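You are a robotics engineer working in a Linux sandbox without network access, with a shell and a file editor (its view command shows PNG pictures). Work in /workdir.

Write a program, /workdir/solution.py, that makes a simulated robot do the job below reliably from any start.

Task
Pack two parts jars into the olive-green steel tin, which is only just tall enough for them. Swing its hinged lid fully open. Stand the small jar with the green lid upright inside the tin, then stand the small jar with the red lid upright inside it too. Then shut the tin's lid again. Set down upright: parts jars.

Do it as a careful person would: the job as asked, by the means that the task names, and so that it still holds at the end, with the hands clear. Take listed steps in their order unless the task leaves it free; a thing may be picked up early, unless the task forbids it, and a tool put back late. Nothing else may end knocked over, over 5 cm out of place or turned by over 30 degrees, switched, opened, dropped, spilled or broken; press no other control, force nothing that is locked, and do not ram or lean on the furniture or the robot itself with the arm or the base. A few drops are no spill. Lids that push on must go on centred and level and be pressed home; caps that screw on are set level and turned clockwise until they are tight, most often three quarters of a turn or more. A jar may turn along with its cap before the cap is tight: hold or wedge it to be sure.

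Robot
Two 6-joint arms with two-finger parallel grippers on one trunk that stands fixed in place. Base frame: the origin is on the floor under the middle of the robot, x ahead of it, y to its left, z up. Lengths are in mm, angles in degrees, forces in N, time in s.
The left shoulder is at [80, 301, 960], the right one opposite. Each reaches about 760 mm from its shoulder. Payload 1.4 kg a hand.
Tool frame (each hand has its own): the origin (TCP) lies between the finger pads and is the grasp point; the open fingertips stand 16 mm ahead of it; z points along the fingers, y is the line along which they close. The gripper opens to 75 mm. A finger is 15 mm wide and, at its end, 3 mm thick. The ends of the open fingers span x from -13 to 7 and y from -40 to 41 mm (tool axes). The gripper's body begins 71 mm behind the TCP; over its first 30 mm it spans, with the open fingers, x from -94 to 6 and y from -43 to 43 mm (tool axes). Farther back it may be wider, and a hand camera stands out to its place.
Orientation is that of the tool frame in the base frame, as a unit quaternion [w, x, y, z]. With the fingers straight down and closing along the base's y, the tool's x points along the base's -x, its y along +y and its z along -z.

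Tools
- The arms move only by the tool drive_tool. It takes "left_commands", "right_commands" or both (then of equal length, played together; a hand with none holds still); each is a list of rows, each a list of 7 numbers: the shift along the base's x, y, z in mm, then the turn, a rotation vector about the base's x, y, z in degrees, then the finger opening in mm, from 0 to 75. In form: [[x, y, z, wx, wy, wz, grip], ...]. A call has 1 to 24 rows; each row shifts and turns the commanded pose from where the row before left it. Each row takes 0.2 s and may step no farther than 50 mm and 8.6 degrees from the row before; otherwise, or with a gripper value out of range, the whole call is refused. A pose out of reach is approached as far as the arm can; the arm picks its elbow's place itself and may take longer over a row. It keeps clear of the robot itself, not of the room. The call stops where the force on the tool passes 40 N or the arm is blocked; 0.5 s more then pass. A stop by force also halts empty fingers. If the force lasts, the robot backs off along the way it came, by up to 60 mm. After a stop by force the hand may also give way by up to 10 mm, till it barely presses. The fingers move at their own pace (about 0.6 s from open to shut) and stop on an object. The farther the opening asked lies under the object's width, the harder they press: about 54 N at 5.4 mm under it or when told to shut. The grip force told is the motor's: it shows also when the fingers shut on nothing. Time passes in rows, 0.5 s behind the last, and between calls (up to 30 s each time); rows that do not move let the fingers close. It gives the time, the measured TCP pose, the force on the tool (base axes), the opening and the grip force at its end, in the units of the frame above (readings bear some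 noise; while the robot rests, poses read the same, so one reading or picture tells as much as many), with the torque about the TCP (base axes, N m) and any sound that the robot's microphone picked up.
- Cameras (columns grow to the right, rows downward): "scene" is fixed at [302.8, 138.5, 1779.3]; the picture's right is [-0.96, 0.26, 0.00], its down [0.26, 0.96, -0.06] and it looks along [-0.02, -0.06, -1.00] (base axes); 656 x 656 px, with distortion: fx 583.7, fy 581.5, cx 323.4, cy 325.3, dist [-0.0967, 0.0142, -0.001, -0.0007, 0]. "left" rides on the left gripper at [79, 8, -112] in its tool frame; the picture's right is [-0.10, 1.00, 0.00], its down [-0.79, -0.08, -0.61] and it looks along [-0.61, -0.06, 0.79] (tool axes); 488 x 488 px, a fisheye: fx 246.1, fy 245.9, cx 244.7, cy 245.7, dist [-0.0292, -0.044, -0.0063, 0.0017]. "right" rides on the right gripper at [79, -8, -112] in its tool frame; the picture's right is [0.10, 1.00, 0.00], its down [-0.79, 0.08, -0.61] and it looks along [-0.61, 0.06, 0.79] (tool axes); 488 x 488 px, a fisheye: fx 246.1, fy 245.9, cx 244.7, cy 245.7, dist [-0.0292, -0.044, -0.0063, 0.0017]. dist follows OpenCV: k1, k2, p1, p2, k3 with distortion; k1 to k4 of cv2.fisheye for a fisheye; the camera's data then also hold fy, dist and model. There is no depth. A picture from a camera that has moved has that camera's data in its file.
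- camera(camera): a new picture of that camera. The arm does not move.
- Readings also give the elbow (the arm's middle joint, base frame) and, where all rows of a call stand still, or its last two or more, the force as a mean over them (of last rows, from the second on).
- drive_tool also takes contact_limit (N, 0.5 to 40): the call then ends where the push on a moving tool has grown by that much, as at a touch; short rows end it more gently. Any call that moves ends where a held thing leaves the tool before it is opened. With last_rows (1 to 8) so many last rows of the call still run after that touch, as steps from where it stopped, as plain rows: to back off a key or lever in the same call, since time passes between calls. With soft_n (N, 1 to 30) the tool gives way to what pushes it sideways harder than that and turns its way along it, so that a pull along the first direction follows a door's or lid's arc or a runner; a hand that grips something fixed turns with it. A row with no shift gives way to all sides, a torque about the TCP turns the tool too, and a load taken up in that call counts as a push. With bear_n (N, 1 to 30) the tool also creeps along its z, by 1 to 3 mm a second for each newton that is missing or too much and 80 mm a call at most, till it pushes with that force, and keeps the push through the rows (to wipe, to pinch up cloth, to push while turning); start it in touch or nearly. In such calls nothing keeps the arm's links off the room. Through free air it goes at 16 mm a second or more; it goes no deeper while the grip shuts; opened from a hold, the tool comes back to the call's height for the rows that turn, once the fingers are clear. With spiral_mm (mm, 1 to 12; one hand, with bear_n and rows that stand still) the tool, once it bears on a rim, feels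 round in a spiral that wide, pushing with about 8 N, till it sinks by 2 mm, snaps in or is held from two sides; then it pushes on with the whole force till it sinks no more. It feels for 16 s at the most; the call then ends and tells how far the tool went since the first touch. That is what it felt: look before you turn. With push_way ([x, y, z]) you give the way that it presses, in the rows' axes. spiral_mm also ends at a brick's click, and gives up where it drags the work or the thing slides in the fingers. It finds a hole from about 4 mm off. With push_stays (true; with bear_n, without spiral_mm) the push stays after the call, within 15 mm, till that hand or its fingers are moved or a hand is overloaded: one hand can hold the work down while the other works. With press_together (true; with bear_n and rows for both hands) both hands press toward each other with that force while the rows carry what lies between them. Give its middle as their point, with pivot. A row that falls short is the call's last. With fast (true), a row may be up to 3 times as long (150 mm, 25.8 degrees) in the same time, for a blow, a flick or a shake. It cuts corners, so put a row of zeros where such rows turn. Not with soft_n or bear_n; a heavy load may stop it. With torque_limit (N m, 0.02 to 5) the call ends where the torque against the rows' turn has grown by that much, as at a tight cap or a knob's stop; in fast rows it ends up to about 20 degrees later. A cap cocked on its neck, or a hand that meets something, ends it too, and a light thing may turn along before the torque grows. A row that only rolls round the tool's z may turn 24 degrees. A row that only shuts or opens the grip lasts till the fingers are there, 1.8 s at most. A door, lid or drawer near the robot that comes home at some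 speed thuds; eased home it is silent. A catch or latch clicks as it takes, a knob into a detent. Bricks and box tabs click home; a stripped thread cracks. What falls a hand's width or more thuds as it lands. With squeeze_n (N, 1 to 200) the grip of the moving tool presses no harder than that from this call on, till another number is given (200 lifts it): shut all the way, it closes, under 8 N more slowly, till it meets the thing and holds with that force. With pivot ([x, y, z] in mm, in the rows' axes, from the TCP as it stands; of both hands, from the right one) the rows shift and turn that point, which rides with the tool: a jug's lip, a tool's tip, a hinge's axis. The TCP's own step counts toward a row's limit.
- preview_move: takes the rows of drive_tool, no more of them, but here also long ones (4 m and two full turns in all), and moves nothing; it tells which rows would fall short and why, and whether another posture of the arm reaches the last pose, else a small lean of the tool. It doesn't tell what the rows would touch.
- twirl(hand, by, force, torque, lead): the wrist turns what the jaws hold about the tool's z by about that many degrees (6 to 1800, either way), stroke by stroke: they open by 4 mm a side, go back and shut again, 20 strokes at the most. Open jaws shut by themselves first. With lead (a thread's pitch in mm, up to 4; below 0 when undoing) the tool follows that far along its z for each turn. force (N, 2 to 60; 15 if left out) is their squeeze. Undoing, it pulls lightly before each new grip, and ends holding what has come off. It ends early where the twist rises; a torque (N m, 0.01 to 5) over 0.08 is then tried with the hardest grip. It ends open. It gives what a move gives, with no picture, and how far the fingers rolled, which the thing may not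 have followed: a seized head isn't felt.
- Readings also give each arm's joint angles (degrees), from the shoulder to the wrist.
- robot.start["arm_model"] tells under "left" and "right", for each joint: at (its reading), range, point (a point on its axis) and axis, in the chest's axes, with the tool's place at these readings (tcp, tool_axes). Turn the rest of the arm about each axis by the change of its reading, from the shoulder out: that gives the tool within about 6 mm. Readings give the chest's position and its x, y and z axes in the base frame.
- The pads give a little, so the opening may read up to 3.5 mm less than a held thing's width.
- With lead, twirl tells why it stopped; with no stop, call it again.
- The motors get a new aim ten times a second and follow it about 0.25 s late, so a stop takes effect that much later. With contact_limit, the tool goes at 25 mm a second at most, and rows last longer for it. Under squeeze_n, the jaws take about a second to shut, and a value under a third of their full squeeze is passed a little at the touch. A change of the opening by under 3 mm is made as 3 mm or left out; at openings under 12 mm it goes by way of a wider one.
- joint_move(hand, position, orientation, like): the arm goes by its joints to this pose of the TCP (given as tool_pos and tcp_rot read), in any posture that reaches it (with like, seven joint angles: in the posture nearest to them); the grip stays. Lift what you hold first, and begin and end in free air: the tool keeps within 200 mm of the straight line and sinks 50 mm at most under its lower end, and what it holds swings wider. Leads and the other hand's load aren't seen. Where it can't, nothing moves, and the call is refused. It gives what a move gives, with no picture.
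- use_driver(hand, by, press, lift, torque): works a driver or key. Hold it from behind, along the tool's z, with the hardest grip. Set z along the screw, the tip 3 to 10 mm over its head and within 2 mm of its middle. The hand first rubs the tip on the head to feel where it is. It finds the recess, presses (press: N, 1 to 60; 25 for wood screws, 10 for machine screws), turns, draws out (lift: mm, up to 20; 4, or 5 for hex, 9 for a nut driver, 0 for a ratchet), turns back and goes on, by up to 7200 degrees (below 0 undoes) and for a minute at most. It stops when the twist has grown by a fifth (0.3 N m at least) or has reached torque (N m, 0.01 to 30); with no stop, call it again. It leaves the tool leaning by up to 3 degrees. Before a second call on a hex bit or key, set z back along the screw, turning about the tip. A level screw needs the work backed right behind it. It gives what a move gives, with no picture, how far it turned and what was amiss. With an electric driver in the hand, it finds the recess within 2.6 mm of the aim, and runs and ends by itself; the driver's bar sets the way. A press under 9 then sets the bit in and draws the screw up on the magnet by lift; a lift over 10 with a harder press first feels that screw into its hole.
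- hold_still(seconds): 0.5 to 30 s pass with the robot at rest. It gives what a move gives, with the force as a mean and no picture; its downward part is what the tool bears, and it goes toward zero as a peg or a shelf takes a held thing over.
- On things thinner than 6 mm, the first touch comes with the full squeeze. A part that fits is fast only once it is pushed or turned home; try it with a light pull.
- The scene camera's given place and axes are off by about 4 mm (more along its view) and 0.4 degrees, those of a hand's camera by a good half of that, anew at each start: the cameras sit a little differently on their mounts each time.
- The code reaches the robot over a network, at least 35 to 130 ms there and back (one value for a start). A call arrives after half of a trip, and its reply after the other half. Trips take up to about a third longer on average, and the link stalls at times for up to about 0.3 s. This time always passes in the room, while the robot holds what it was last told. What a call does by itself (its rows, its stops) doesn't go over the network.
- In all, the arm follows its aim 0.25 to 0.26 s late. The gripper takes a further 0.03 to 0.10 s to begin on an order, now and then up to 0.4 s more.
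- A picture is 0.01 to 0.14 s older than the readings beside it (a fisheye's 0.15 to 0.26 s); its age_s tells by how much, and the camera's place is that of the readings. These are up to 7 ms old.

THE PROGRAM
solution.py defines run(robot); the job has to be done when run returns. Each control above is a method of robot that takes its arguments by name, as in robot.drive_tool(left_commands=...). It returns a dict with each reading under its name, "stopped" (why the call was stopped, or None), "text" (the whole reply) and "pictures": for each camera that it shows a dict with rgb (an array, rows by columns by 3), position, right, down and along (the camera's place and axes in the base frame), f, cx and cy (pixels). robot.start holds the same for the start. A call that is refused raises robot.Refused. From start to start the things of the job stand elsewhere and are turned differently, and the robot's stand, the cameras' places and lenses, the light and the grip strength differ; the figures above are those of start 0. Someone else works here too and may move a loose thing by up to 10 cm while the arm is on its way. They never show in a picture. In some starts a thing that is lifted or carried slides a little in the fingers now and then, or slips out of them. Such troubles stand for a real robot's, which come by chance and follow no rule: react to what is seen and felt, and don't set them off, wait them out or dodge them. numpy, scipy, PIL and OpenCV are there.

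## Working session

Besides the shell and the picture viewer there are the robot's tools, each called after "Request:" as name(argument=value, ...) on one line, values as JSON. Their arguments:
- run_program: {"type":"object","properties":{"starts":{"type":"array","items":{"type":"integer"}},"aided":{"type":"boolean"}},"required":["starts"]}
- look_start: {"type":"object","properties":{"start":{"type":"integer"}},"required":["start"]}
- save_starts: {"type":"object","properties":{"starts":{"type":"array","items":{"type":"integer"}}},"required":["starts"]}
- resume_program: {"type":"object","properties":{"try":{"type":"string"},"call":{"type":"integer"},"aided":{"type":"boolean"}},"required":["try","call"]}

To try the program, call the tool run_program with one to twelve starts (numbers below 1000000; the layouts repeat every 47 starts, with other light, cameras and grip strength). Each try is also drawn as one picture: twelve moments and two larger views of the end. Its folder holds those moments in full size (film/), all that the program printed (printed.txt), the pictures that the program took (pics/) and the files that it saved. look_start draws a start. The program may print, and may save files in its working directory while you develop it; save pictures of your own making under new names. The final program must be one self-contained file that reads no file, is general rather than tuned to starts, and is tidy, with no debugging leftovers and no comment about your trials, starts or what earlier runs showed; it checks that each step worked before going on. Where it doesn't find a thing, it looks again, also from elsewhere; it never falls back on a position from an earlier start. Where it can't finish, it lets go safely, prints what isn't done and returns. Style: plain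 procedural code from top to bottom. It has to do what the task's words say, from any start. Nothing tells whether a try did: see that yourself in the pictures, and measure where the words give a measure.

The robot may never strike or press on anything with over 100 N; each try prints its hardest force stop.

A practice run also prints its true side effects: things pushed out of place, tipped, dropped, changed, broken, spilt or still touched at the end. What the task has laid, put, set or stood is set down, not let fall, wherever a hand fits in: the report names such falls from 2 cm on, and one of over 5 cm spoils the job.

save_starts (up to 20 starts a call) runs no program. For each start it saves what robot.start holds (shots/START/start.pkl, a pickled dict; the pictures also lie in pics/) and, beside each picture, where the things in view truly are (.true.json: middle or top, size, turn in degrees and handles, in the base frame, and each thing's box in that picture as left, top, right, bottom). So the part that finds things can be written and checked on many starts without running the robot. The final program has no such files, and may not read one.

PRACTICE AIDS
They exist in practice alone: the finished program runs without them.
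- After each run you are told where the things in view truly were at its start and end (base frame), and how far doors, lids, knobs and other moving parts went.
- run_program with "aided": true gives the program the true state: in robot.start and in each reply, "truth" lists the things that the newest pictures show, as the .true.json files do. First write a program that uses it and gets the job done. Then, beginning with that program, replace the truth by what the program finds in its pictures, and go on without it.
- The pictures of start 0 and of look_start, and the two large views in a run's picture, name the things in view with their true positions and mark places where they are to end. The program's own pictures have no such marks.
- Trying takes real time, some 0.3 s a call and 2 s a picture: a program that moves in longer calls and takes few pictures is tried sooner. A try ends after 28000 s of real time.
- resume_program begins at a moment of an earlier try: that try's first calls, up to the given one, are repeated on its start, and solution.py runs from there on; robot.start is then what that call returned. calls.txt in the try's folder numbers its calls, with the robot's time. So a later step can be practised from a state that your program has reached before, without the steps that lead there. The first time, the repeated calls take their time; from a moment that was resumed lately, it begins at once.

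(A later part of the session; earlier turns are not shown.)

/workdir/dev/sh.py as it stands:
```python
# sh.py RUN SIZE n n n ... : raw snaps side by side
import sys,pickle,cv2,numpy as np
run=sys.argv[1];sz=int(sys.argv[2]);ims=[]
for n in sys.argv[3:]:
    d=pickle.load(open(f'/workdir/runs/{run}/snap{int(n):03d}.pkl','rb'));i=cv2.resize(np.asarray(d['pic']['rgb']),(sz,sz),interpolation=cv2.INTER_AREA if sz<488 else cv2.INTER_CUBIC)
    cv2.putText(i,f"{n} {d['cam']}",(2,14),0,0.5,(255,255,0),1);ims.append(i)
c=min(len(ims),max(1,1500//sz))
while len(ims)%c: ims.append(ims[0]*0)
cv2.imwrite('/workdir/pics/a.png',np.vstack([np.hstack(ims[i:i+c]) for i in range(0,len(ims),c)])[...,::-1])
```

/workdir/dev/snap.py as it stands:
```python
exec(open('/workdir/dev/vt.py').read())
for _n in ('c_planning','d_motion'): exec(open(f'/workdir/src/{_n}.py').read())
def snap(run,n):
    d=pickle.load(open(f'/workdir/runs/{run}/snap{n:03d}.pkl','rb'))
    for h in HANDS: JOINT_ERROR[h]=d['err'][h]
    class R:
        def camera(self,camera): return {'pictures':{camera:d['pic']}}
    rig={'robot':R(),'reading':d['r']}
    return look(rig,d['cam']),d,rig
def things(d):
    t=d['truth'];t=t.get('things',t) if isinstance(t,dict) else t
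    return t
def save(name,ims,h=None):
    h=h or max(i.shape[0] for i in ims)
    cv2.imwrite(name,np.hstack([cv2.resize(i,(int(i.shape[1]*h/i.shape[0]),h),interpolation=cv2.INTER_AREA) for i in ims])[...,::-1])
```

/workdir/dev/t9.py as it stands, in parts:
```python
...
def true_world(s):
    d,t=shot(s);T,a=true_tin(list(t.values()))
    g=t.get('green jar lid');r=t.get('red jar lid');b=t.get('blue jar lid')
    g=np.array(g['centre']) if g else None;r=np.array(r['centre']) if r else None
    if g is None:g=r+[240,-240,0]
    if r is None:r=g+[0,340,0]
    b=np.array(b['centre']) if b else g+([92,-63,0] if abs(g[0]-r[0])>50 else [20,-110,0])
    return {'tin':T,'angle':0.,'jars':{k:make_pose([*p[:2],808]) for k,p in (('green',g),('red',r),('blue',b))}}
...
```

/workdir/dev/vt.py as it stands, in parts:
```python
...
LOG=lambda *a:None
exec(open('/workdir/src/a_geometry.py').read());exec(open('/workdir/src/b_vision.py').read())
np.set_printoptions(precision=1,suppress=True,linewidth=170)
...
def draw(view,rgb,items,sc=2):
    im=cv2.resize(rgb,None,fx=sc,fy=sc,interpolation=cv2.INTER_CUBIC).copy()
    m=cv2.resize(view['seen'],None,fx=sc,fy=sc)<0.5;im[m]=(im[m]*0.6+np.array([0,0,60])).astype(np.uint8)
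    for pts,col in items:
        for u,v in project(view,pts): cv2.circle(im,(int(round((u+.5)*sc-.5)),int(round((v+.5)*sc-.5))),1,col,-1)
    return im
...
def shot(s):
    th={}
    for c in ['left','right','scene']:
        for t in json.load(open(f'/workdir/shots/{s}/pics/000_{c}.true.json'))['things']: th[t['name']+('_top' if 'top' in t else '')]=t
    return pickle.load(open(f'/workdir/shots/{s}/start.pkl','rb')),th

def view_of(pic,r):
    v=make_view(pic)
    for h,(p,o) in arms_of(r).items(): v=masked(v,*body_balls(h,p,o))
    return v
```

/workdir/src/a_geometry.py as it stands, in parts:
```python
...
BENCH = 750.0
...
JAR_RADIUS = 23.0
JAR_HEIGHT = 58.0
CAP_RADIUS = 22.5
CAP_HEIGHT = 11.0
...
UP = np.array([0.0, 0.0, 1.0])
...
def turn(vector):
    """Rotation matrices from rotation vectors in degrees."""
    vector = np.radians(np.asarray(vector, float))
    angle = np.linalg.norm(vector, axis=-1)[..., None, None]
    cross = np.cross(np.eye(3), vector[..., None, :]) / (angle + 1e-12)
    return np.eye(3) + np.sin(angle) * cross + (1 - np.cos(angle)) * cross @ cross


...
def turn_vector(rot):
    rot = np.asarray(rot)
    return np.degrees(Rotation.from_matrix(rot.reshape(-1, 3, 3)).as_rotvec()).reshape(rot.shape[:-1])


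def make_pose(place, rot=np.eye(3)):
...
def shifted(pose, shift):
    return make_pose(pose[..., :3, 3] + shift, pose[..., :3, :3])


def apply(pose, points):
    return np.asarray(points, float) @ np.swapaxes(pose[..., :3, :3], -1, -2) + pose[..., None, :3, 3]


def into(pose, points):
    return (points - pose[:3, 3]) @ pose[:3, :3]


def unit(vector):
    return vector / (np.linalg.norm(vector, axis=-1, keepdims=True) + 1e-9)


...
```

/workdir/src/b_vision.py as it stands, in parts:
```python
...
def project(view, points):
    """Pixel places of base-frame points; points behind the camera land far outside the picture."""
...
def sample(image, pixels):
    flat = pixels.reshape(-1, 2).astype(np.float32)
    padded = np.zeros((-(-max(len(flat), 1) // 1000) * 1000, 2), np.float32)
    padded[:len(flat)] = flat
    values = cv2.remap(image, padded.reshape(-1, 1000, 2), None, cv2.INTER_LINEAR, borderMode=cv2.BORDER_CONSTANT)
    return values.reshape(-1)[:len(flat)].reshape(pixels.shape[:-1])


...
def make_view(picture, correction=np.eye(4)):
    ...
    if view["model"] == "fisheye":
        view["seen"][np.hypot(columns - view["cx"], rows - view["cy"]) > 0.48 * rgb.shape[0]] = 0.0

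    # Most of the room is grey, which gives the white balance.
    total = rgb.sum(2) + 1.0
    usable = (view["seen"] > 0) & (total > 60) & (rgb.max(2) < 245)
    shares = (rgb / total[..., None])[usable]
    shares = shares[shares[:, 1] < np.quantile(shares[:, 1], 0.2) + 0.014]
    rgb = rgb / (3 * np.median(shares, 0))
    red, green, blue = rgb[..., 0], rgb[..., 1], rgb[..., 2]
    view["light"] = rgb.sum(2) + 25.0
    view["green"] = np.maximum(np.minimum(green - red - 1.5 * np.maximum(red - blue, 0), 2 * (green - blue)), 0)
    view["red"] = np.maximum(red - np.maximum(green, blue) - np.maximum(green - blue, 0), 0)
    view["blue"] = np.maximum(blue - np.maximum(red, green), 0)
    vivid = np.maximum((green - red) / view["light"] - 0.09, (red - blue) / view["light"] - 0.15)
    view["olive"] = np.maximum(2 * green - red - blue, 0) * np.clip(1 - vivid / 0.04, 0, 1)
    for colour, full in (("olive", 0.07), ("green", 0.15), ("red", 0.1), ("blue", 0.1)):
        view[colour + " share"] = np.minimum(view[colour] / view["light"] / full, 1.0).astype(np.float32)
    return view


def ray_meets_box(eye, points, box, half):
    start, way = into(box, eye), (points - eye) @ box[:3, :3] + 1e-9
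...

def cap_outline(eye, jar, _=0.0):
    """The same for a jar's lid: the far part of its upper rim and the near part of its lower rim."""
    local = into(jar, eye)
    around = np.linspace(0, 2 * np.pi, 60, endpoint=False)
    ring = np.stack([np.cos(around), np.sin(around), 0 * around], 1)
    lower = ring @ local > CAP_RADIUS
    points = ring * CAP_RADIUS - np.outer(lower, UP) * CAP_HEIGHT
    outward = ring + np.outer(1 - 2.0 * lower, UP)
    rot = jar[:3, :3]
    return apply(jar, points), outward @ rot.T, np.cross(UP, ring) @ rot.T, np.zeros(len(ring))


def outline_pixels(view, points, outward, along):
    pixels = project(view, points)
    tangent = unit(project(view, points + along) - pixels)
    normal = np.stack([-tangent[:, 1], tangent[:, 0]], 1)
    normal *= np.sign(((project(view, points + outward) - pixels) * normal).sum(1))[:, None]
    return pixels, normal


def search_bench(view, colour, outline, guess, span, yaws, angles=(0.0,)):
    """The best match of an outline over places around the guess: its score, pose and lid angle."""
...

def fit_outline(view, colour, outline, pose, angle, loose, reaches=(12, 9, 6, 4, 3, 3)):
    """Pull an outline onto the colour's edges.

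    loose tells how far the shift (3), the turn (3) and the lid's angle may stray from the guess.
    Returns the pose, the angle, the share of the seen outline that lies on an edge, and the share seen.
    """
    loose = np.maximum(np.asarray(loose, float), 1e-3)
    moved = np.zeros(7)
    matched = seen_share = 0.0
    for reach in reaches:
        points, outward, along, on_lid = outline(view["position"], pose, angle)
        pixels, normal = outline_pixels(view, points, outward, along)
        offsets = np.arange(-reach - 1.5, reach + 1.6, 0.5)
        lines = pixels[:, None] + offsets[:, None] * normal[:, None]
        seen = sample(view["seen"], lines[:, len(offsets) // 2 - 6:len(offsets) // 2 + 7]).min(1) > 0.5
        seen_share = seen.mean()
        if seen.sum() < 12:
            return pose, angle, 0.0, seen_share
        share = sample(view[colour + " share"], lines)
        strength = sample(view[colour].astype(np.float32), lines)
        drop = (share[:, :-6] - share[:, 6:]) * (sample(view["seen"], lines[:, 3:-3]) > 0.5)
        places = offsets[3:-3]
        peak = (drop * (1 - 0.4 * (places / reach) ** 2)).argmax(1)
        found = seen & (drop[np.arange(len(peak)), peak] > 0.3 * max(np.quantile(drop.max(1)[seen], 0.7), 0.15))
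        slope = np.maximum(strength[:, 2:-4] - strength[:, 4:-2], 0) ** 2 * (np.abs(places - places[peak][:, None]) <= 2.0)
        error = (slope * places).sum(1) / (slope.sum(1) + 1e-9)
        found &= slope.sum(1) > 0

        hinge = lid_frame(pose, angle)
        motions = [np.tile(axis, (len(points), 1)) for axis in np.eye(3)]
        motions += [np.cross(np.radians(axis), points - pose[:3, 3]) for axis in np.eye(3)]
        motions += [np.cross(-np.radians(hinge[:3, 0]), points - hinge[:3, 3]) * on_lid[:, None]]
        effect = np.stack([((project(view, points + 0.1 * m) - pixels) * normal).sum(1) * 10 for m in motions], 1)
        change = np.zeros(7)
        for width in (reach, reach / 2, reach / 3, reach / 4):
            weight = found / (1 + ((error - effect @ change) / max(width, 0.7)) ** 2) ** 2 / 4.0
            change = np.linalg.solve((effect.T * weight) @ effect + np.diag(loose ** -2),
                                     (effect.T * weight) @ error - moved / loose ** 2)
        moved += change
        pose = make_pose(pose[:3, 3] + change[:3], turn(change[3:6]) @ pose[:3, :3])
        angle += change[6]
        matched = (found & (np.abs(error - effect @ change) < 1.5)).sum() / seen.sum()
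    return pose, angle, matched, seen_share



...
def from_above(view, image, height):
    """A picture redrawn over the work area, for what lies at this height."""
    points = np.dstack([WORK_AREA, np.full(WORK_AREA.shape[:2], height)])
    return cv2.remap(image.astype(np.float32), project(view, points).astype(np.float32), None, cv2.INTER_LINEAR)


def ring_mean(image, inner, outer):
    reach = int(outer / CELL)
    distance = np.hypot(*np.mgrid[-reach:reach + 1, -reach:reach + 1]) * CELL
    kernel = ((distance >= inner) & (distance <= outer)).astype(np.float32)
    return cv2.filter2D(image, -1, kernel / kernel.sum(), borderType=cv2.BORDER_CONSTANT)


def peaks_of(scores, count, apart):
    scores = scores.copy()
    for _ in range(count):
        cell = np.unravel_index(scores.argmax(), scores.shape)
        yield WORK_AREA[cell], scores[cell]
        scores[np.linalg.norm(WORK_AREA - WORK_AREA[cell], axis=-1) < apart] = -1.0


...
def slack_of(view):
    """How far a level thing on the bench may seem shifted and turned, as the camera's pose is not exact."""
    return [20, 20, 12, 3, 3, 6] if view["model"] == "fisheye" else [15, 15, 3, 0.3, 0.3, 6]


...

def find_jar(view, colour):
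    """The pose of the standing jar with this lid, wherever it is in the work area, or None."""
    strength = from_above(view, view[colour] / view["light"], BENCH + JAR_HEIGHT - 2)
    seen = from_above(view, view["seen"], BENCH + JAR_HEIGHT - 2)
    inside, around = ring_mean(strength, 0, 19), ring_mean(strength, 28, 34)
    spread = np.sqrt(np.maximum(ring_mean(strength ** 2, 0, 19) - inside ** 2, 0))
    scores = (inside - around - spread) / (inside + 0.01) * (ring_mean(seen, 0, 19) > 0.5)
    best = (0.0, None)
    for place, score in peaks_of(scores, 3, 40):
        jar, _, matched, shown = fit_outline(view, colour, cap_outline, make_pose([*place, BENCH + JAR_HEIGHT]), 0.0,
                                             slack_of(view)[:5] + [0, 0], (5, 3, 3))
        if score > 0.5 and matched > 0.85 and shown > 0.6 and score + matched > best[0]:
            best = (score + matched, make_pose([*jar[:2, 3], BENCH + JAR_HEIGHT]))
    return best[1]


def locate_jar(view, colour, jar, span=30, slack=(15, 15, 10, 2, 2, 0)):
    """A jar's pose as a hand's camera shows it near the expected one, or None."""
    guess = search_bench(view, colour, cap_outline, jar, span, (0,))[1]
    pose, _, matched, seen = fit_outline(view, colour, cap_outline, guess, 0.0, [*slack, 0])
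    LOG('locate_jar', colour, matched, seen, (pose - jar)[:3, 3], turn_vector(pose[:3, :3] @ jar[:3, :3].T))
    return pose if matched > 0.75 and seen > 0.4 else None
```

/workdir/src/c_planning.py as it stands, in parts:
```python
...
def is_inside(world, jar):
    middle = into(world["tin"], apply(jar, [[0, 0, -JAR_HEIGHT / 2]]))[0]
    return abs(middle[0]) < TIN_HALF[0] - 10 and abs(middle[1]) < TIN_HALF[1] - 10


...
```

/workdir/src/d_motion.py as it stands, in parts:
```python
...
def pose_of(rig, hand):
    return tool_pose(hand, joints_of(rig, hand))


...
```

```bash
cd /workdir
python3 - <<'EOF'
p='src/b_vision.py';s=open(p).read()
# colour maps
s=s.replace('''    rgb = rgb / (3 * np.median(shares, 0))
    red, green, blue''','''    burnt = np.clip((rgb - 240) / 10, 0, 1)
    rgb = rgb / (3 * np.median(shares, 0))
    red, green, blue''')
s=s.replace('''    vivid = np.maximum(''','''    for channel, colour in enumerate(("red", "green", "blue")):
        # A burnt-out colour is stronger than it looks, and sheds a halo around it.
        hidden = view[colour] * burnt[..., channel]
        view[colour] = np.maximum(view[colour] + 2 * hidden - 0.5 * cv2.dilate(hidden, np.ones((17, 17))), 0)
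    vivid = np.maximum(''')
a=s.index('def cap_outline');b=s.index('def outline_pixels')
s=s[:a]+'''def cap_outline(eye, jar, _=0.0):
    """The same for a jar's lid: a part of its upper rim, the near part of its lower rim, and its two sides."""
    local = into(jar, eye)
    away = np.hypot(local[0], local[1])
    around = np.linspace(0, 2 * np.pi, 60, endpoint=False)
    sides = np.arctan2(local[1], local[0]) + np.array([-1, 1]) * np.arccos(min(CAP_RADIUS / (away + 1e-9), 1.0))
    ring, sides = (np.stack([np.cos(a), np.sin(a), 0 * a], 1) for a in (around, sides))
    near = ring @ local > CAP_RADIUS
    upper = ring[near if local[2] < 0 else ~near]
    depths = np.linspace(3.0, CAP_HEIGHT - 3.0, int(9 * (away / np.linalg.norm(local)) ** 4))
    parts = [(r * CAP_RADIUS, r + UP, np.cross(UP, r)) for r in upper]
    parts += [(r * CAP_RADIUS - CAP_HEIGHT * UP, r / 2 - UP, np.cross(UP, r)) for r in ring[near]]
    parts += [(r * CAP_RADIUS - depth * UP, r, UP) for r in sides for depth in depths]
    points, outward, along = np.array(parts).transpose(1, 0, 2)
    shown = np.linalg.norm(np.cross(along, unit(points - local)), axis=1) > 0.45
    rot = jar[:3, :3]
    return apply(jar, points[shown]), outward[shown] @ rot.T, along[shown] @ rot.T, np.zeros(shown.sum())


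'''+s[b:]
s=s.replace('''def fit_outline(view, colour, outline, pose, angle, loose, reaches=(12, 9, 6, 4, 3, 3)):''','''def fit_outline(view, colour, outline, pose, angle, loose, reaches=(12, 9, 6, 4, 3, 3), axes=np.eye(3)):''')
s=s.replace('''    loose tells how far the shift (3), the turn (3) and the lid's angle may stray from the guess.''','''    loose tells how far the shift (3) and the turn (3) in the given axes, and the lid's angle, may stray from the guess.''')
s=s.replace('''[np.tile(axis, (len(points), 1)) for axis in np.eye(3)]''','''[np.tile(axis, (len(points), 1)) for axis in axes.T]''')
s=s.replace('''points - pose[:3, 3]) for axis in np.eye(3)]''','''points - pose[:3, 3]) for axis in axes.T]''')
s=s.replace('''make_pose(pose[:3, 3] + change[:3], turn(change[3:6]) @ pose[:3, :3])''','''make_pose(pose[:3, 3] + axes @ change[:3], turn(axes @ change[3:6]) @ pose[:3, :3])''')
a=s.index('def find_jar')
s=s[:a]+'''def find_jar(view, colour):
    """The pose of the standing jar with this lid, wherever it is in the work area, or None."""
    strength = from_above(view, view[colour] / (view["light"] + 150), BENCH + JAR_HEIGHT - 2)
    seen = from_above(view, view["seen"], BENCH + JAR_HEIGHT - 2)
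    inside, around = ring_mean(strength, 0, 18), ring_mean(strength, 29, 35)
    spread = np.sqrt(np.maximum(ring_mean(strength ** 2, 0, 18) - inside ** 2, 0))
    scores = (inside - around - spread) / (inside + 0.01) * (ring_mean(seen, 0, 18) > 0.5)
    best = (0.0, None)
    for place, score in peaks_of(scores, 3, 40):
        jar, _, matched, shown = fit_outline(view, colour, cap_outline, make_pose([*place, BENCH + JAR_HEIGHT]), 0.0,
                                             slack_of(view)[:5] + [0, 0], (5, 3, 3))
        LOG('find_jar', colour, place, score, matched, shown) if score > 0.4 else None
        if score > 0.45 and matched > 0.8 and shown > 0.6 and score + matched > best[0]:
            best = (score + matched, make_pose([*jar[:2, 3], BENCH + JAR_HEIGHT]))
    return best[1]


def locate_jar(view, colour, jar, span, slack=(15, 15, 10, 2, 2, 0), axes=np.eye(3)):
    """A jar's pose as a hand's camera shows it near the expected one, or None."""
    guesses = [jar] + [search_bench(view, colour, cap_outline, shifted(jar, rise * UP), span, (0,))[1] for rise in (0, -8, 8)]
    fits = [fit_outline(view, colour, cap_outline, guess, 0.0, [*slack, 0], axes=axes) for guess in guesses]
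    pose, _, matched, seen = max(fits, key=lambda fit: fit[2] - 0.002 * np.linalg.norm((fit[0] - jar)[:3, 3]))
    LOG('locate_jar', colour, matched, seen, (pose - jar)[:3, 3], turn_vector(pose[:3, :3] @ jar[:3, :3].T))
    return pose if matched > 0.75 and seen > 0.4 else None
'''
open(p,'w').write(s)
EOF
cat > dev/t22.py <<'EOF'
# scene find_jar over all scene snaps + shots
exec(open('/workdir/dev/snap.py').read())
import os
L=[]
def LOG(*a): L.append(a)
def test(name,v):
    o=[]
    for c in ('green','red','blue'):
        L.clear();j=find_jar(v,c);k=sorted([(round(a[3],2),round(a[4],2)) for a in L if a[5]>.6],key=lambda x:-x[0]-x[1])
        if j is None or k[0][0]<.6 or k[0][1]<.9 or (len(k)>1 and k[1][1]>.7): o.append((c,j is not None and j[:2,3].round(),[tuple(map(float,x)) for x in k]))
    if o: print(name,*o)
for s in range(40):
    d,t=shot(s);test(s,view_of(d['pictures']['scene'],d))
for run in sorted(os.listdir('runs')):
    if run<'009': continue
    fs=[int(f[-7:-4]) for f in sorted(glob.glob(f'runs/{run}/snap*.pkl')) if pickle.load(open(f,'rb'))['cam']=='scene']
    for n in fs[:1]+fs[len(fs)//2:len(fs)//2+1]: test((run,n),snap(run,n)[0])
EOF
python3 dev/t22.py | sed 's/array//g'
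```

```text
0 ('green', False, [(0.9100000262260437, 0.52)]) ('red', False, [(0.8100000023841858, 0.45)]) ('blue', ([563., -28.]), [(0.5899999737739563, 0.85)])
1 ('green', False, [(0.8899999856948853, 0.4)]) ('red', False, [(0.8899999856948853, 0.68)]) ('blue', False, [(0.9300000071525574, 0.43)])
2 ('green', ([ 610., -188.]), [(0.8999999761581421, 1.0), (0.6399999856948853, 0.82)]) ('blue', ([ 631., -298.]), [(0.9100000262260437, 1.0), (0.6000000238418579, 0.83)])
3 ('green', False, []) ('red', False, [(0.8999999761581421, 0.57)])
5 ('blue', False, [(0.5699999928474426, 0.39)])
6 ('red', False, [(0.9200000166893005, 0.42)])
7 ('green', ([644., -77.]), [(0.9100000262260437, 1.0), (0.6399999856948853, 0.75), (0.4099999964237213, 0.42)]) ('red', False, [(0.7799999713897705, 0.6)])
8 ('red', False, [(0.8500000238418579, 0.56)])
9 ('red', False, [(0.8799999952316284, 0.67)])
10 ('red', False, [(0.9300000071525574, 0.42)]) ('blue', False, [(0.9300000071525574, 0.37)])
11 ('green', ([ 629., -196.]), [(0.9100000262260437, 1.0), (0.6499999761581421, 0.82), (0.46000000834465027, 0.35)])
12 ('green', ([414., 381.]), [(0.9100000262260437, 0.53), (0.5, 0.82)]) ('red', False, [(0.8100000023841858, 0.52)]) ('blue', False, [(0.8600000143051147, 0.61), (0.49000000953674316, 0.6)])
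13 ('green', False, [(0.8100000023841858, 0.52), (0.5400000214576721, 0.62)]) ('red', ([300., 218.]), [(0.6000000238418579, 0.87)]) ('blue', False, [])
14 ('green', ([ 624., -108.]), [(0.9100000262260437, 1.0), (0.6200000047683716, 0.82), (0.41999998688697815, 0.45)]) ('blue', ([ 716., -173.]), [(0.8700000047683716, 1.0), (0.5899999737739563, 0.8), (0.5699999928474426, 0.42)])
15 ('blue', False, [])
16 ('red', False, [(0.41999998688697815, 0.3)]) ('blue', False, [(0.8999999761581421, 0.4)])
17 ('red', False, [(0.9399999976158142, 0.4)])
18 ('red', False, [(0.9100000262260437, 0.38)])
19 ('red', False, []) ('blue', ([ 606., -144.]), [(0.8999999761581421, 1.0), (0.4099999964237213, 0.73), (0.5799999833106995, 0.37)])
20 ('green', False, [(0.9200000166893005, 0.48)]) ('red', False, [(0.8600000143051147, 0.48)]) ('blue', False, [(0.9100000262260437, 0.47), (0.5099999904632568, 0.51)])
21 ('red', False, [])
22 ('green', ([ 605., -166.]), [(0.8899999856948853, 1.0), (0.5600000023841858, 0.73), (0.6800000071525574, 0.54)])
23 ('green', ([ 256., -341.]), [(0.9200000166893005, 1.0), (0.5600000023841858, 0.72)]) ('red', False, [(0.8299999833106995, 0.37)]) ('blue', False, [(0.5699999928474426, 0.6)])
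25 ('blue', False, [(0.7200000286102295, 0.7)])
26 ('red', ([297.,  51.]), [(0.8100000023841858, 0.87)])
28 ('red', False, [(0.9200000166893005, 0.42)]) ('blue', False, [(0.949999988079071, 0.38), (0.5, 0.45)])
29 ('green', ([ 543., -176.]), [(0.9100000262260437, 1.0), (0.6600000262260437, 0.78), (0.4699999988079071, 0.3)]) ('red', False, [(0.9100000262260437, 0.37), (0.41999998688697815, 0.32)]) ('blue', ([ 634., -240.]), [(0.8999999761581421, 1.0), (0.6299999952316284, 0.77)])
30 ('green', False, []) ('red', False, [(0.44999998807907104, 0.27), (0.4099999964237213, 0.27)]) ('blue', False, [(0.5, 0.56), (0.4300000071525574, 0.61)])
32 ('red', False, []) ('blue', False, [(0.9200000166893005, 0.45), (0.4699999988079071, 0.65)])
33 ('green', False, [(0.6100000143051147, 0.57)]) ('red', False, []) ('blue', False, [(0.949999988079071, 0.42), (0.6100000143051147, 0.69), (0.44999998807907104, 0.65)])
34 ('green', ([610., -89.]), [(0.8299999833106995, 1.0), (0.6499999761581421, 0.73), (0.4000000059604645, 0.25)]) ('red', False, [(0.8500000238418579, 0.7)]) ('blue', False, [(0.9100000262260437, 0.38), (0.5099999904632568, 0.72)])
35 ('green', ([ 616., -189.]), [(0.9100000262260437, 1.0), (0.6499999761581421, 0.83), (0.46000000834465027, 0.43)]) ('red', False, [(0.8799999952316284, 0.45)]) ('blue', False, [(0.8299999833106995, 0.37), (0.5099999904632568, 0.68)])
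36 ('red', False, [(0.800000011920929, 0.4)]) ('blue', False, [(0.8999999761581421, 0.38)])
37 ('green', ([680., -56.]), [(0.9200000166893005, 1.0), (0.6299999952316284, 0.82), (0.4699999988079071, 0.28)]) ('blue', ([ 773., -121.]), [(0.9100000262260437, 1.0), (0.6000000238418579, 0.73), (0.6800000071525574, 0.35)])
38 ('red', False, [])
39 ('green', ([ 641., -212.]), [(0.7799999713897705, 1.0), (0.6399999856948853, 0.83)]) ('blue', False, [(0.9100000262260437, 0.43), (0.5099999904632568, 0.68)])
('009_start10', 1) ('green', ([678., -36.]), [(0.8799999952316284, 1.0), (0.6499999761581421, 0.8)]) ('red', False, [(0.9200000166893005, 0.47)]) ('blue', False, [(0.949999988079071, 0.4), (0.5699999928474426, 0.73)])
('009_start10', 10) ('green', ([523.,  -2.]), [(0.9200000166893005, 1.0), (0.6399999856948853, 0.8)]) ('red', False, [(0.9399999976158142, 0.43)]) ('blue', ([ 770., -100.]), [(0.7699999809265137, 0.95), (0.5699999928474426, 0.78)])
('009_start3', 1) ('green', ([ 623., -102.]), [(0.8199999928474426, 1.0), (0.6600000262260437, 0.77)]) ('red', False, [(0.8899999856948853, 0.37)]) ('blue', False, [(0.5299999713897705, 0.8), (0.8299999833106995, 0.37)])
('009_start3', 10) ('green', False, [(0.6600000262260437, 0.77), (0.9100000262260437, 0.4)]) ('red', False, [(0.8799999952316284, 0.48)]) ('blue', False, [(0.5199999809265137, 0.77), (0.8600000143051147, 0.42)])
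('009_start33', 1) ('red', False, [(0.9200000166893005, 0.47)]) ('blue', False, [(0.9399999976158142, 0.45), (0.46000000834465027, 0.61), (0.5199999809265137, 0.52)])
('009_start33', 10) ('green', False, [(0.9200000166893005, 0.45), (0.6299999952316284, 0.58)]) ('red', False, [(0.9100000262260437, 0.48)]) ('blue', False, [(0.9300000071525574, 0.47), (0.44999998807907104, 0.62), (0.5199999809265137, 0.5)])
('009_start4', 1) ('red', False, [(0.7799999713897705, 0.75)]) ('blue', ([ 649., -254.]), [(0.8999999761581421, 1.0), (0.6399999856948853, 0.72), (0.5099999904632568, 0.37)])
('009_start4', 14) ('red', False, [(0.7799999713897705, 0.48)]) ('blue', ([ 649., -254.]), [(0.8999999761581421, 1.0), (0.6399999856948853, 0.73), (0.6399999856948853, 0.37)])
('009_start8', 1) ('green', ([ 553., -189.]), [(0.9100000262260437, 1.0), (0.6499999761581421, 0.77)]) ('red', False, [(0.7900000214576721, 0.65)]) ('blue', ([ 645., -252.]), [(0.8999999761581421, 1.0), (0.6000000238418579, 0.77)])
('009_start8', 14) ('green', ([503., -85.]), [(0.9200000166893005, 1.0), (0.6499999761581421, 0.82)]) ('red', False, [(0.7400000095367432, 0.72)]) ('blue', ([ 645., -252.]), [(0.8999999761581421, 1.0), (0.5799999833106995, 0.77)])
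('009_start9', 1) ('red', False, [(0.8899999856948853, 0.48)])
('009_start9', 19) ('green', False, [(0.8100000023841858, 0.72), (0.6100000143051147, 0.67)]) ('red', False, [(0.6499999761581421, 0.5)])
('010_start0', 1) ('green', False, [(0.8999999761581421, 0.52), (0.6100000143051147, 0.7)]) ('red', False, [(0.7900000214576721, 0.48)]) ('blue', False, [])
('010_start0', 14) ('green', False, [(0.9300000071525574, 0.55), (0.6100000143051147, 0.68)]) ('red', False, [(0.7900000214576721, 0.45)]) ('blue', False, [])
('010_start11', 1) ('green', ([ 629., -196.]), [(0.8999999761581421, 1.0), (0.6600000262260437, 0.83), (0.4300000071525574, 0.35)])
('010_start11', 29) ('green', ([ 629., -196.]), [(0.8999999761581421, 1.0), (0.6600000262260437, 0.83), (0.4300000071525574, 0.3)]) ('blue', ([ 721., -261.]), [(0.8999999761581421, 1.0), (0.5799999833106995, 0.72)])
('010_start12', 1) ('green', False, [(0.9100000262260437, 0.52), (0.4699999988079071, 0.77)]) ('red', False, [(0.6700000166893005, 0.8)]) ('blue', False, [(0.8799999952316284, 0.57), (0.4399999976158142, 0.65)])
('010_start12', 37) ('green', False, [(0.8799999952316284, 0.5), (0.4699999988079071, 0.8)]) ('red', False, [(0.7400000095367432, 0.75)]) ('blue', False, [(0.8899999856948853, 0.57), (0.4300000071525574, 0.65)])
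('010_start13', 1) ('green', False, [(0.8299999833106995, 0.58), (0.5299999713897705, 0.65)]) ('red', ([300., 218.]), [(0.6700000166893005, 0.83)]) ('blue', False, [])
('010_start13', 22) ('green', False, [(0.8299999833106995, 0.57), (0.5299999713897705, 0.63)]) ('blue', False, [])
('010_start14', 1) ('green', ([ 624., -108.]), [(0.8899999856948853, 1.0), (0.6299999952316284, 0.82)]) ('blue', ([ 716., -173.]), [(0.8399999737739563, 1.0), (0.5899999737739563, 0.8)])
('010_start14', 16) ('green', ([493., -51.]), [(0.9100000262260437, 1.0), (0.6299999952316284, 0.8)]) ('red', ([384., 136.]), [(0.6600000262260437, 0.85)]) ('blue', ([ 716., -173.]), [(0.8299999833106995, 1.0), (0.5799999833106995, 0.78)])
('010_start15', 1) ('red', False, [(0.9100000262260437, 0.38)]) ('blue', False, [(0.9100000262260437, 0.38), (0.5400000214576721, 0.67)])
('010_start15', 10) ('red', False, [(0.9100000262260437, 0.37)]) ('blue', False, [(0.9100000262260437, 0.38), (0.5299999713897705, 0.65)])
('010_start16', 1) ('red', False, [(0.9200000166893005, 0.45)]) ('blue', False, [(0.9300000071525574, 0.42), (0.4699999988079071, 0.6)])
('010_start16', 17) ('red', False, [(0.9200000166893005, 0.45)]) ('blue', False, [(0.9300000071525574, 0.45), (0.46000000834465027, 0.58)])
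('010_start17', 1) ('green', ([492., -57.]), [(0.8899999856948853, 1.0), (0.6100000143051147, 0.77)]) ('red', False, [(0.8899999856948853, 0.55)]) ('blue', False, [(0.9200000166893005, 0.38), (0.5099999904632568, 0.68)])
('010_start17', 11) ('green', False, [(0.6200000047683716, 0.77), (0.8500000238418579, 0.37)]) ('red', False, [(0.8199999928474426, 0.65)]) ('blue', False, [(0.8899999856948853, 0.47), (0.5199999809265137, 0.63)])
('010_start18', 1) ('red', False, [(0.8899999856948853, 0.43)])
('010_start18', 14) ('red', False, [(0.8899999856948853, 0.45)])
('010_start2', 1) ('green', ([ 610., -188.]), [(0.8999999761581421, 1.0), (0.6600000262260437, 0.82)]) ('red', False, [(0.8500000238418579, 0.42)]) ('blue', ([ 631., -298.]), [(0.8399999737739563, 1.0), (0.550000011920929, 0.8)])
('010_start2', 22) ('green', ([539., -78.]), [(0.9200000166893005, 1.0), (0.6499999761581421, 0.79)]) ('red', False, [(0.8299999833106995, 0.47)]) ('blue', ([ 631., -298.]), [(0.8199999928474426, 1.0), (0.550000011920929, 0.8)])
('010_start5', 1) ('blue', ([ 606., -143.]), [(0.8899999856948853, 1.0), (0.6200000047683716, 0.72)])
('010_start5', 15) ('green', ([400.,  55.]), [(0.9100000262260437, 1.0), (0.6499999761581421, 0.72), (0.4099999964237213, 0.38)])
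('010_start7', 1) ('green', ([644., -77.]), [(0.9100000262260437, 1.0), (0.6499999761581421, 0.72)]) ('red', False, [(0.800000011920929, 0.58)])
('010_start7', 18) ('green', ([536.,  76.]), [(0.8999999761581421, 1.0), (0.6499999761581421, 0.72)]) ('red', False, [(0.8100000023841858, 0.62)])
```

```bash
cd /workdir && python3 - <<'EOF'
p='src/b_vision.py';s=open(p).read()
s=s.replace('''    burnt = np.clip((rgb - 240) / 10, 0, 1)
''','')
a=s.index('    for channel, colour in enumerate(("red"');b=s.index('    vivid = ')
s=s[:a]+s[b:]
a=s.index('    for colour, full in (("olive"');b=s.index('    return view\n\n\ndef ray_meets_box')
s=s[:a]+'''    view["olive share"] = np.minimum(view["olive"] / view["light"] / 0.07, 1.0).astype(np.float32)
    for colour in ("green", "red", "blue"):
        view[colour + " share"] = np.log1p(view[colour] / 12).astype(np.float32) / 2
'''+s[b:]
s=s.replace('''view[colour] / (view["light"] + 150), BENCH''','''view[colour + " share"], BENCH''')
s=s.replace('''    scores = (inside - around - spread) / (inside + 0.01) *''','''    spread += np.abs(ring_mean(strength, 0, 7) - inside) / 2
    scores = (inside - around - 2 * spread) / (inside + 0.1) *''')
s=s.replace(''' if score > 0.4 else None''','')
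open(p,'w').write(s)
EOF
cat > dev/t22.py <<'EOF'
# scene find_jar over all scene snaps + shots: stats of true / false candidates
exec(open('/workdir/dev/snap.py').read());exec(open('/workdir/dev/t9.py').read().split('def lt')[0].split('\n',1)[1])
import os,re
L=[];T=[];F=[]
def LOG(*a): L.append(a)
def test(name,v,w):
    for c in ('green','red','blue'):
        L.clear();find_jar(v,c)
        for a in L:
            if a[5]>.6:
                true=np.hypot(*(a[2]-w['jars'][c][:2,3]))<25 or is_inside(w,make_pose([*a[2],808]))
                (T if true else F).append((round(float(a[3]+a[4]),2),round(float(a[3]),2),round(float(a[4]),2),c,name))
for s in range(40):
    d,t=shot(s);test(s,view_of(d['pictures']['scene'],d),true_world(s))
for run in sorted(os.listdir('runs')):
    if not '009'<run<'011': continue
    s=int(run.split('start')[1]);fs=[int(f[-7:-4]) for f in sorted(glob.glob(f'runs/{run}/snap*.pkl')) if pickle.load(open(f,'rb'))['cam']=='scene']
    for n in fs[:1]+fs[len(fs)//2:len(fs)//2+1]: test(f'{s}/{n}',snap(run,n)[0],true_world(s))
print(len(T),'true',[t for t in sorted(T) if t[1]>0.2][:14]);print('false',sorted(F)[::-1][:8])
EOF
python3 dev/t22.py
```

```text
Traceback (most recent call last):
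  File "/workdir/dev/t22.py", line 19, in <module>
    print(len(T),'true',[t for t in sorted(T) if t[1]>0.2][:14]);print('false',sorted(F)[::-1][:8])
                                    ~~~~~~^^^
TypeError: '<' not supported between instances of 'str' and 'int'
```

```bash
cd /workdir && sed -i 's/,c,name))/,c,str(name)))/' dev/t22.py && python3 dev/t22.py
```

```text
225 true [(1.24, 0.36, 0.88, 'blue', '0'), (1.25, 0.55, 0.7, 'red', '13'), (1.31, 0.61, 0.7, 'red', '13/22'), (1.34, 0.6, 0.73, 'red', '13/1'), (1.39, 0.54, 0.85, 'red', '12/1'), (1.48, 0.6, 0.88, 'red', '12/37'), (1.51, 0.66, 0.85, 'red', '17/11'), (1.57, 0.63, 0.93, 'red', '8/14'), (1.61, 0.68, 0.93, 'red', '14/16'), (1.66, 0.66, 1.0, 'blue', '24'), (1.69, 0.72, 0.97, 'red', '0/14'), (1.69, 0.73, 0.97, 'red', '0/1'), (1.7, 0.7, 1.0, 'red', '12'), (1.72, 0.72, 1.0, 'red', '14/1')]
false [(1.33, 0.46, 0.87, 'green', '35'), (1.28, 0.41, 0.87, 'green', '39'), (1.25, 0.46, 0.78, 'green', '11/29'), (1.25, 0.45, 0.8, 'green', '10/1'), (1.24, 0.5, 0.73, 'green', '0/1'), (1.24, 0.45, 0.79, 'green', '2/22'), (1.24, 0.43, 0.82, 'blue', '10/10'), (1.23, 0.43, 0.8, 'blue', '10/1')]
```

```bash
cd /workdir && python3 - <<'EOF'
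p='src/b_vision.py';s=open(p).read()
a=s.index('    best = (0.0, None)\n    for place, score in peaks_of(scores, 3, 40)');b=s.index('def locate_jar')
s=s[:a]+'''    glare = np.clip((ring_mean(from_above(view, view["light"], BENCH + JAR_HEIGHT - 2), 0, 18) - 500) / 150, 0, 1)
    best = (1.4, None)
    for place, score in peaks_of(scores * (1 + 0.4 * glare), 3, 40):
        jar, _, matched, shown = fit_outline(view, colour, cap_outline, make_pose([*place, BENCH + JAR_HEIGHT]), 0.0,
                                             slack_of(view)[:5] + [0, 0], (5, 3, 3))
        LOG('find_jar', colour, place, score, matched, shown)
        if shown > 0.6 and score + matched > best[0]:
            best = (score + matched, make_pose([*jar[:2, 3], BENCH + JAR_HEIGHT]))
    return best[1]


'''+s[b:]
open(p,'w').write(s)
EOF
sed -i 's/\[:14\]/[:6]/; s/\[:8\]/[:5]/' dev/t22.py; python3 dev/t22.py
cat > dev/t23.py <<'EOF'
# hand views: locate_jar from the true place
exec(open('/workdir/dev/snap.py').read())
import os,re
L=[];R=[]
def LOG(*a): L.append(a)
for run in sorted(os.listdir('runs')):
    if not '009'<run<'011': continue
    n=None;first=False
    for l in open(f'runs/{run}/log.txt'):
        w=l.split()
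        if w[1]=='SNAP': n=int(w[2])
        if w[1]=='locate_jar':
            v,d,rig=snap(run,n);c=w[2];t=[x for x in things(d) if x['name']==c+' jar lid']
            if not t: continue
            J=make_pose(np.array(t[0]['centre'])+[0,0,5.5]);held=J[2,3]>830;L.clear();h=d['cam'];tool=pose_of(rig,h)
            r=locate_jar(v['bare'] if held else v,c,J,24,(15,15,10,4,4,0))
            R.append((round(float(L[0][2]),2),w[3],run[4:],n,c,held,L[0][4].round().tolist(),L[0][5][:2].round().tolist()))
for r in sorted(R)[:10]: print(*r)
for held in (0,1): 
    x=[r for r in R if r[5]==held];print(len(x),np.mean([r[0] for r in x]),np.mean([float(r[1]) for r in x]),np.std([r[6]+r[7] for r in x],0))
EOF
python3 dev/t23.py
```

```text
227 true [(1.36, 0.48, 0.88, 'blue', '0'), (1.47, 0.77, 0.7, 'red', '13'), (1.56, 0.86, 0.7, 'red', '13/22'), (1.58, 0.85, 0.73, 'red', '13/1'), (1.61, 0.76, 0.85, 'red', '12/1'), (1.66, 0.66, 1.0, 'blue', '24')]
false [(1.33, 0.46, 0.87, 'green', '35'), (1.28, 0.41, 0.87, 'green', '39'), (1.25, 0.46, 0.78, 'green', '11/29'), (1.25, 0.45, 0.8, 'green', '10/1'), (1.24, 0.5, 0.73, 'green', '0/1')]
0.74 0.87 start2 25 red True [-3.0, -1.0, -1.0] [-0.0, -1.0]
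0.77 0.88 start2 21 red True [-0.0, -8.0, 7.0] [-2.0, -1.0]
0.77 0.98 start2 29 red True [-7.0, -3.0, -1.0] [-0.0, 1.0]
0.78 0.62 start7 16 green True [5.0, 4.0, -2.0] [-8.0, 7.0]
0.79 0.92 start4 8 green True [3.0, 5.0, 2.0] [1.0, -3.0]
0.84 0.73 start9 12 green True [4.0, 0.0, -5.0] [-1.0, 2.0]
0.84 0.95 start8 19 red True [1.0, -1.0, -3.0] [-2.0, 2.0]
0.86 0.57 start18 12 green True [9.0, -3.0, -0.0] [-1.0, 2.0]
0.88 0.83 start2 16 green True [-11.0, 6.0, -1.0] [-1.0, 0.0]
0.88 0.92 start9 17 red True [2.0, 2.0, -1.0] [-2.0, 1.0]
95 0.995157894736842 0.9778947368421054 [5.4 4.2 2.3 0.9 1.1]
32 0.9209375 0.86375 [5.5 4.7 2.7 1.8 1.9]
```

```bash
cd /workdir && cat > dev/t24.py <<'EOF'
exec(open('/workdir/dev/snap.py').read())
ims=[]
for run,n,c in (('010_start2',25,'red'),('010_start7',16,'green'),('009_start4',8,'green'),('010_start18',12,'green')):
    v,d,rig=snap(run,n);t=[x for x in things(d) if x['name']==c+' jar lid']
    J=make_pose(np.array(t[0]['centre'])+[0,0,5.5]);b=v['bare']
    G=search_bench(b,c,cap_outline,J,24,(0,))[1];P=fit_outline(b,c,cap_outline,G,0,[15,15,10,4,4,0,0])[0]
    im=draw(b,d['pic']['rgb'],[(cap_outline(v['position'],P)[0],(0,255,255))],2)
    k=(project(v,P[:3,3])*2).astype(int);m=cv2.resize((b[c+' share'].clip(0,1.3)*190).astype(np.uint8),None,fx=2,fy=2)
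    sl=np.s_[k[1]-200:k[1]+110,k[0]-160:k[0]+160];ims.append(np.vstack([im[sl],np.dstack([m[sl]]*3)]))
save('pics/a.png',ims)
EOF
python3 dev/t24.py
```

```text
(no output)
```

View /workdir/pics/a.png

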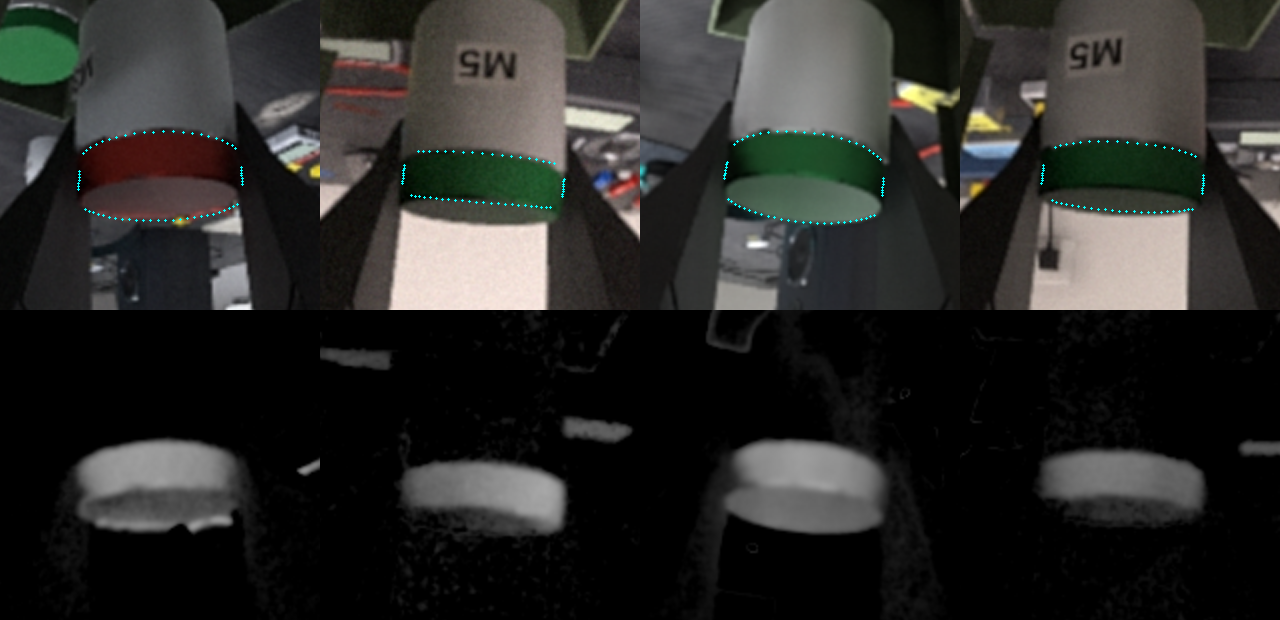

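```bash
cd /workdir && python3 - <<'EOF'
p='src/b_vision.py';s=open(p).read()
a=s.index('def cap_outline');b=s.index('def outline_pixels')
s=s[:a]+'''def jar_outline(eye, jar, _=0.0):
    """The same for a jar, with 0 on its lid and 1 on its white body. A lid's top mirrors when seen at a slant."""
    local = into(jar, eye)
    away = np.hypot(local[0], local[1]) + 1e-9
    rise = np.degrees(np.arctan2(local[2], away))
    around = np.linspace(0, 2 * np.pi, 60, endpoint=False)
    sides = np.arctan2(local[1], local[0]) + np.array([-1, 1]) * np.arccos(min(CAP_RADIUS / away, 1.0))
    ring, sides = (np.stack([np.cos(a), np.sin(a), 0 * a], 1) for a in (around, sides))
    near = ring @ local > CAP_RADIUS
    upper = ring[near] if rise < 4 else ring[~near] if rise > 24 else []
    count = 9 * np.cos(np.radians(rise)) ** 4
    parts = [(*r * CAP_RADIUS, *r + UP, *np.cross(UP, r), 0) for r in upper]
    parts += [(*r * CAP_RADIUS - CAP_HEIGHT * UP, *r / 2 - UP, *np.cross(UP, r), 0) for r in ring[near]]
    parts += [(*r * CAP_RADIUS - depth * UP, *r, *UP, 0) for r in sides for depth in np.linspace(3, 8, int(count / 2))]
    parts += [(*r * JAR_RADIUS - depth * UP, *r, *UP, 1) for r in sides for depth in np.linspace(20, 54, int(count * 1.6))]
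    parts += [(*r * JAR_RADIUS - JAR_HEIGHT * UP, *r / 2 - UP, *np.cross(UP, r), 1) for r in ring[near]]
    parts = np.array(parts)
    parts = parts[np.linalg.norm(np.cross(parts[:, 6:9], unit(parts[:, :3] - local)), axis=1) > 0.45]
    rot = jar[:3, :3]
    return apply(jar, parts[:, :3]), parts[:, 3:6] @ rot.T, parts[:, 6:9] @ rot.T, parts[:, 9]


def cap_outline(eye, jar, _=0.0):
    outline = jar_outline(eye, jar)
    return [values[outline[3] == 0] for values in outline]


'''+s[b:]
s=s.replace('''    for colour in ("green", "red", "blue"):
        view[colour + " share"] = np.log1p''','''    view["white"] = rgb.min(2)
    for colour in ("green", "red", "blue", "white"):
        view[colour + " share"] = np.log1p''')
s=s.replace('''        share = sample(view[colour + " share"], lines)
        strength = sample(view[colour].astype(np.float32), lines)
''','''        coloured = (on_lid == 0) | (colour == "olive")
        share, strength = (np.where(coloured[:, None], sample(view[colour + kind], lines), sample(view["white" + kind], lines))
                           for kind in (" share", ""))
''')
s=s.replace('''        matched = (found & (np.abs(error - effect @ change) < 1.5)).sum() / seen.sum()''','''        matched = (found & coloured & (np.abs(error - effect @ change) < 1.5)).sum() / max((seen & coloured).sum(), 12)''')
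s=s.replace('''    rgb = rgb / (3 * np.median(shares, 0))''','''    rgb = rgb / (3 * np.median(shares, 0)).astype(np.float32)''')
s=s.replace('''def locate_jar(view, colour, jar, span, slack=(15, 15, 10, 2, 2, 0), axes=np.eye(3)):''','''def locate_jar(view, colour, jar, span, slack=(15, 15, 10, 2, 2, 0), axes=np.eye(3), outline=jar_outline):''')
s=s.replace('''fit_outline(view, colour, cap_outline, guess, 0.0, [*slack, 0], axes=axes)''','''fit_outline(view, colour, outline, guess, 0.0, [*slack, 0], axes=axes)''')
open(p,'w').write(s)
EOF
sed -i 's/P=fit_outline(b,c,cap_outline/P=fit_outline(b,c,jar_outline/; s/\[(cap_outline/[(jar_outline/; s/k\[1\]-200/k[1]-280/; s/np.vstack(\[im\[sl\],np.dstack(\[m\[sl\]\]\*3)\])/im[sl]/' dev/t24.py; python3 dev/t24.py; python3 dev/t23.py; python3 dev/t22.py
```

```text
0.78 0.88 start2 21 red True [-1.0, -7.0, 7.0] [-1.0, -1.0]
0.78 0.98 start2 29 red True [-7.0, -2.0, -1.0] [-0.0, -0.0]
0.79 0.73 start9 12 green True [2.0, -7.0, -1.0] [0.0, 1.0]
0.82 0.87 start2 25 red True [-5.0, 0.0, -0.0] [0.0, -1.0]
0.85 0.83 start2 16 green True [-10.0, 7.0, -2.0] [-0.0, -0.0]
0.85 0.87 start0 12 green True [-5.0, 5.0, -0.0] [-1.0, 1.0]
0.86 0.92 start4 8 green True [1.0, 5.0, 3.0] [1.0, -2.0]
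0.86 0.95 start8 19 red True [0.0, 1.0, -2.0] [-1.0, 2.0]
0.89 0.77 start12 18 green False [1.0, 4.0, -3.0] [-1.0, 0.0]
0.89 0.93 start33 8 green True [8.0, -0.0, -1.0] [-1.0, 2.0]
95 0.9945263157894737 0.9778947368421054 [5.2 4.1 2.3 1.2 1.4]
32 0.9375 0.86375 [5.  4.6 2.8 1.  1.2]
227 true [(1.36, 0.48, 0.88, 'blue', '0'), (1.47, 0.77, 0.7, 'red', '13'), (1.56, 0.86, 0.7, 'red', '13/22'), (1.58, 0.85, 0.73, 'red', '13/1'), (1.61, 0.76, 0.85, 'red', '12/1'), (1.66, 0.66, 1.0, 'blue', '24')]
false [(1.33, 0.46, 0.87, 'green', '35'), (1.28, 0.41, 0.87, 'green', '39'), (1.27, 0.45, 0.82, 'green', '2/22'), (1.25, 0.46, 0.78, 'green', '11/29'), (1.25, 0.45, 0.8, 'green', '10/1')]
```

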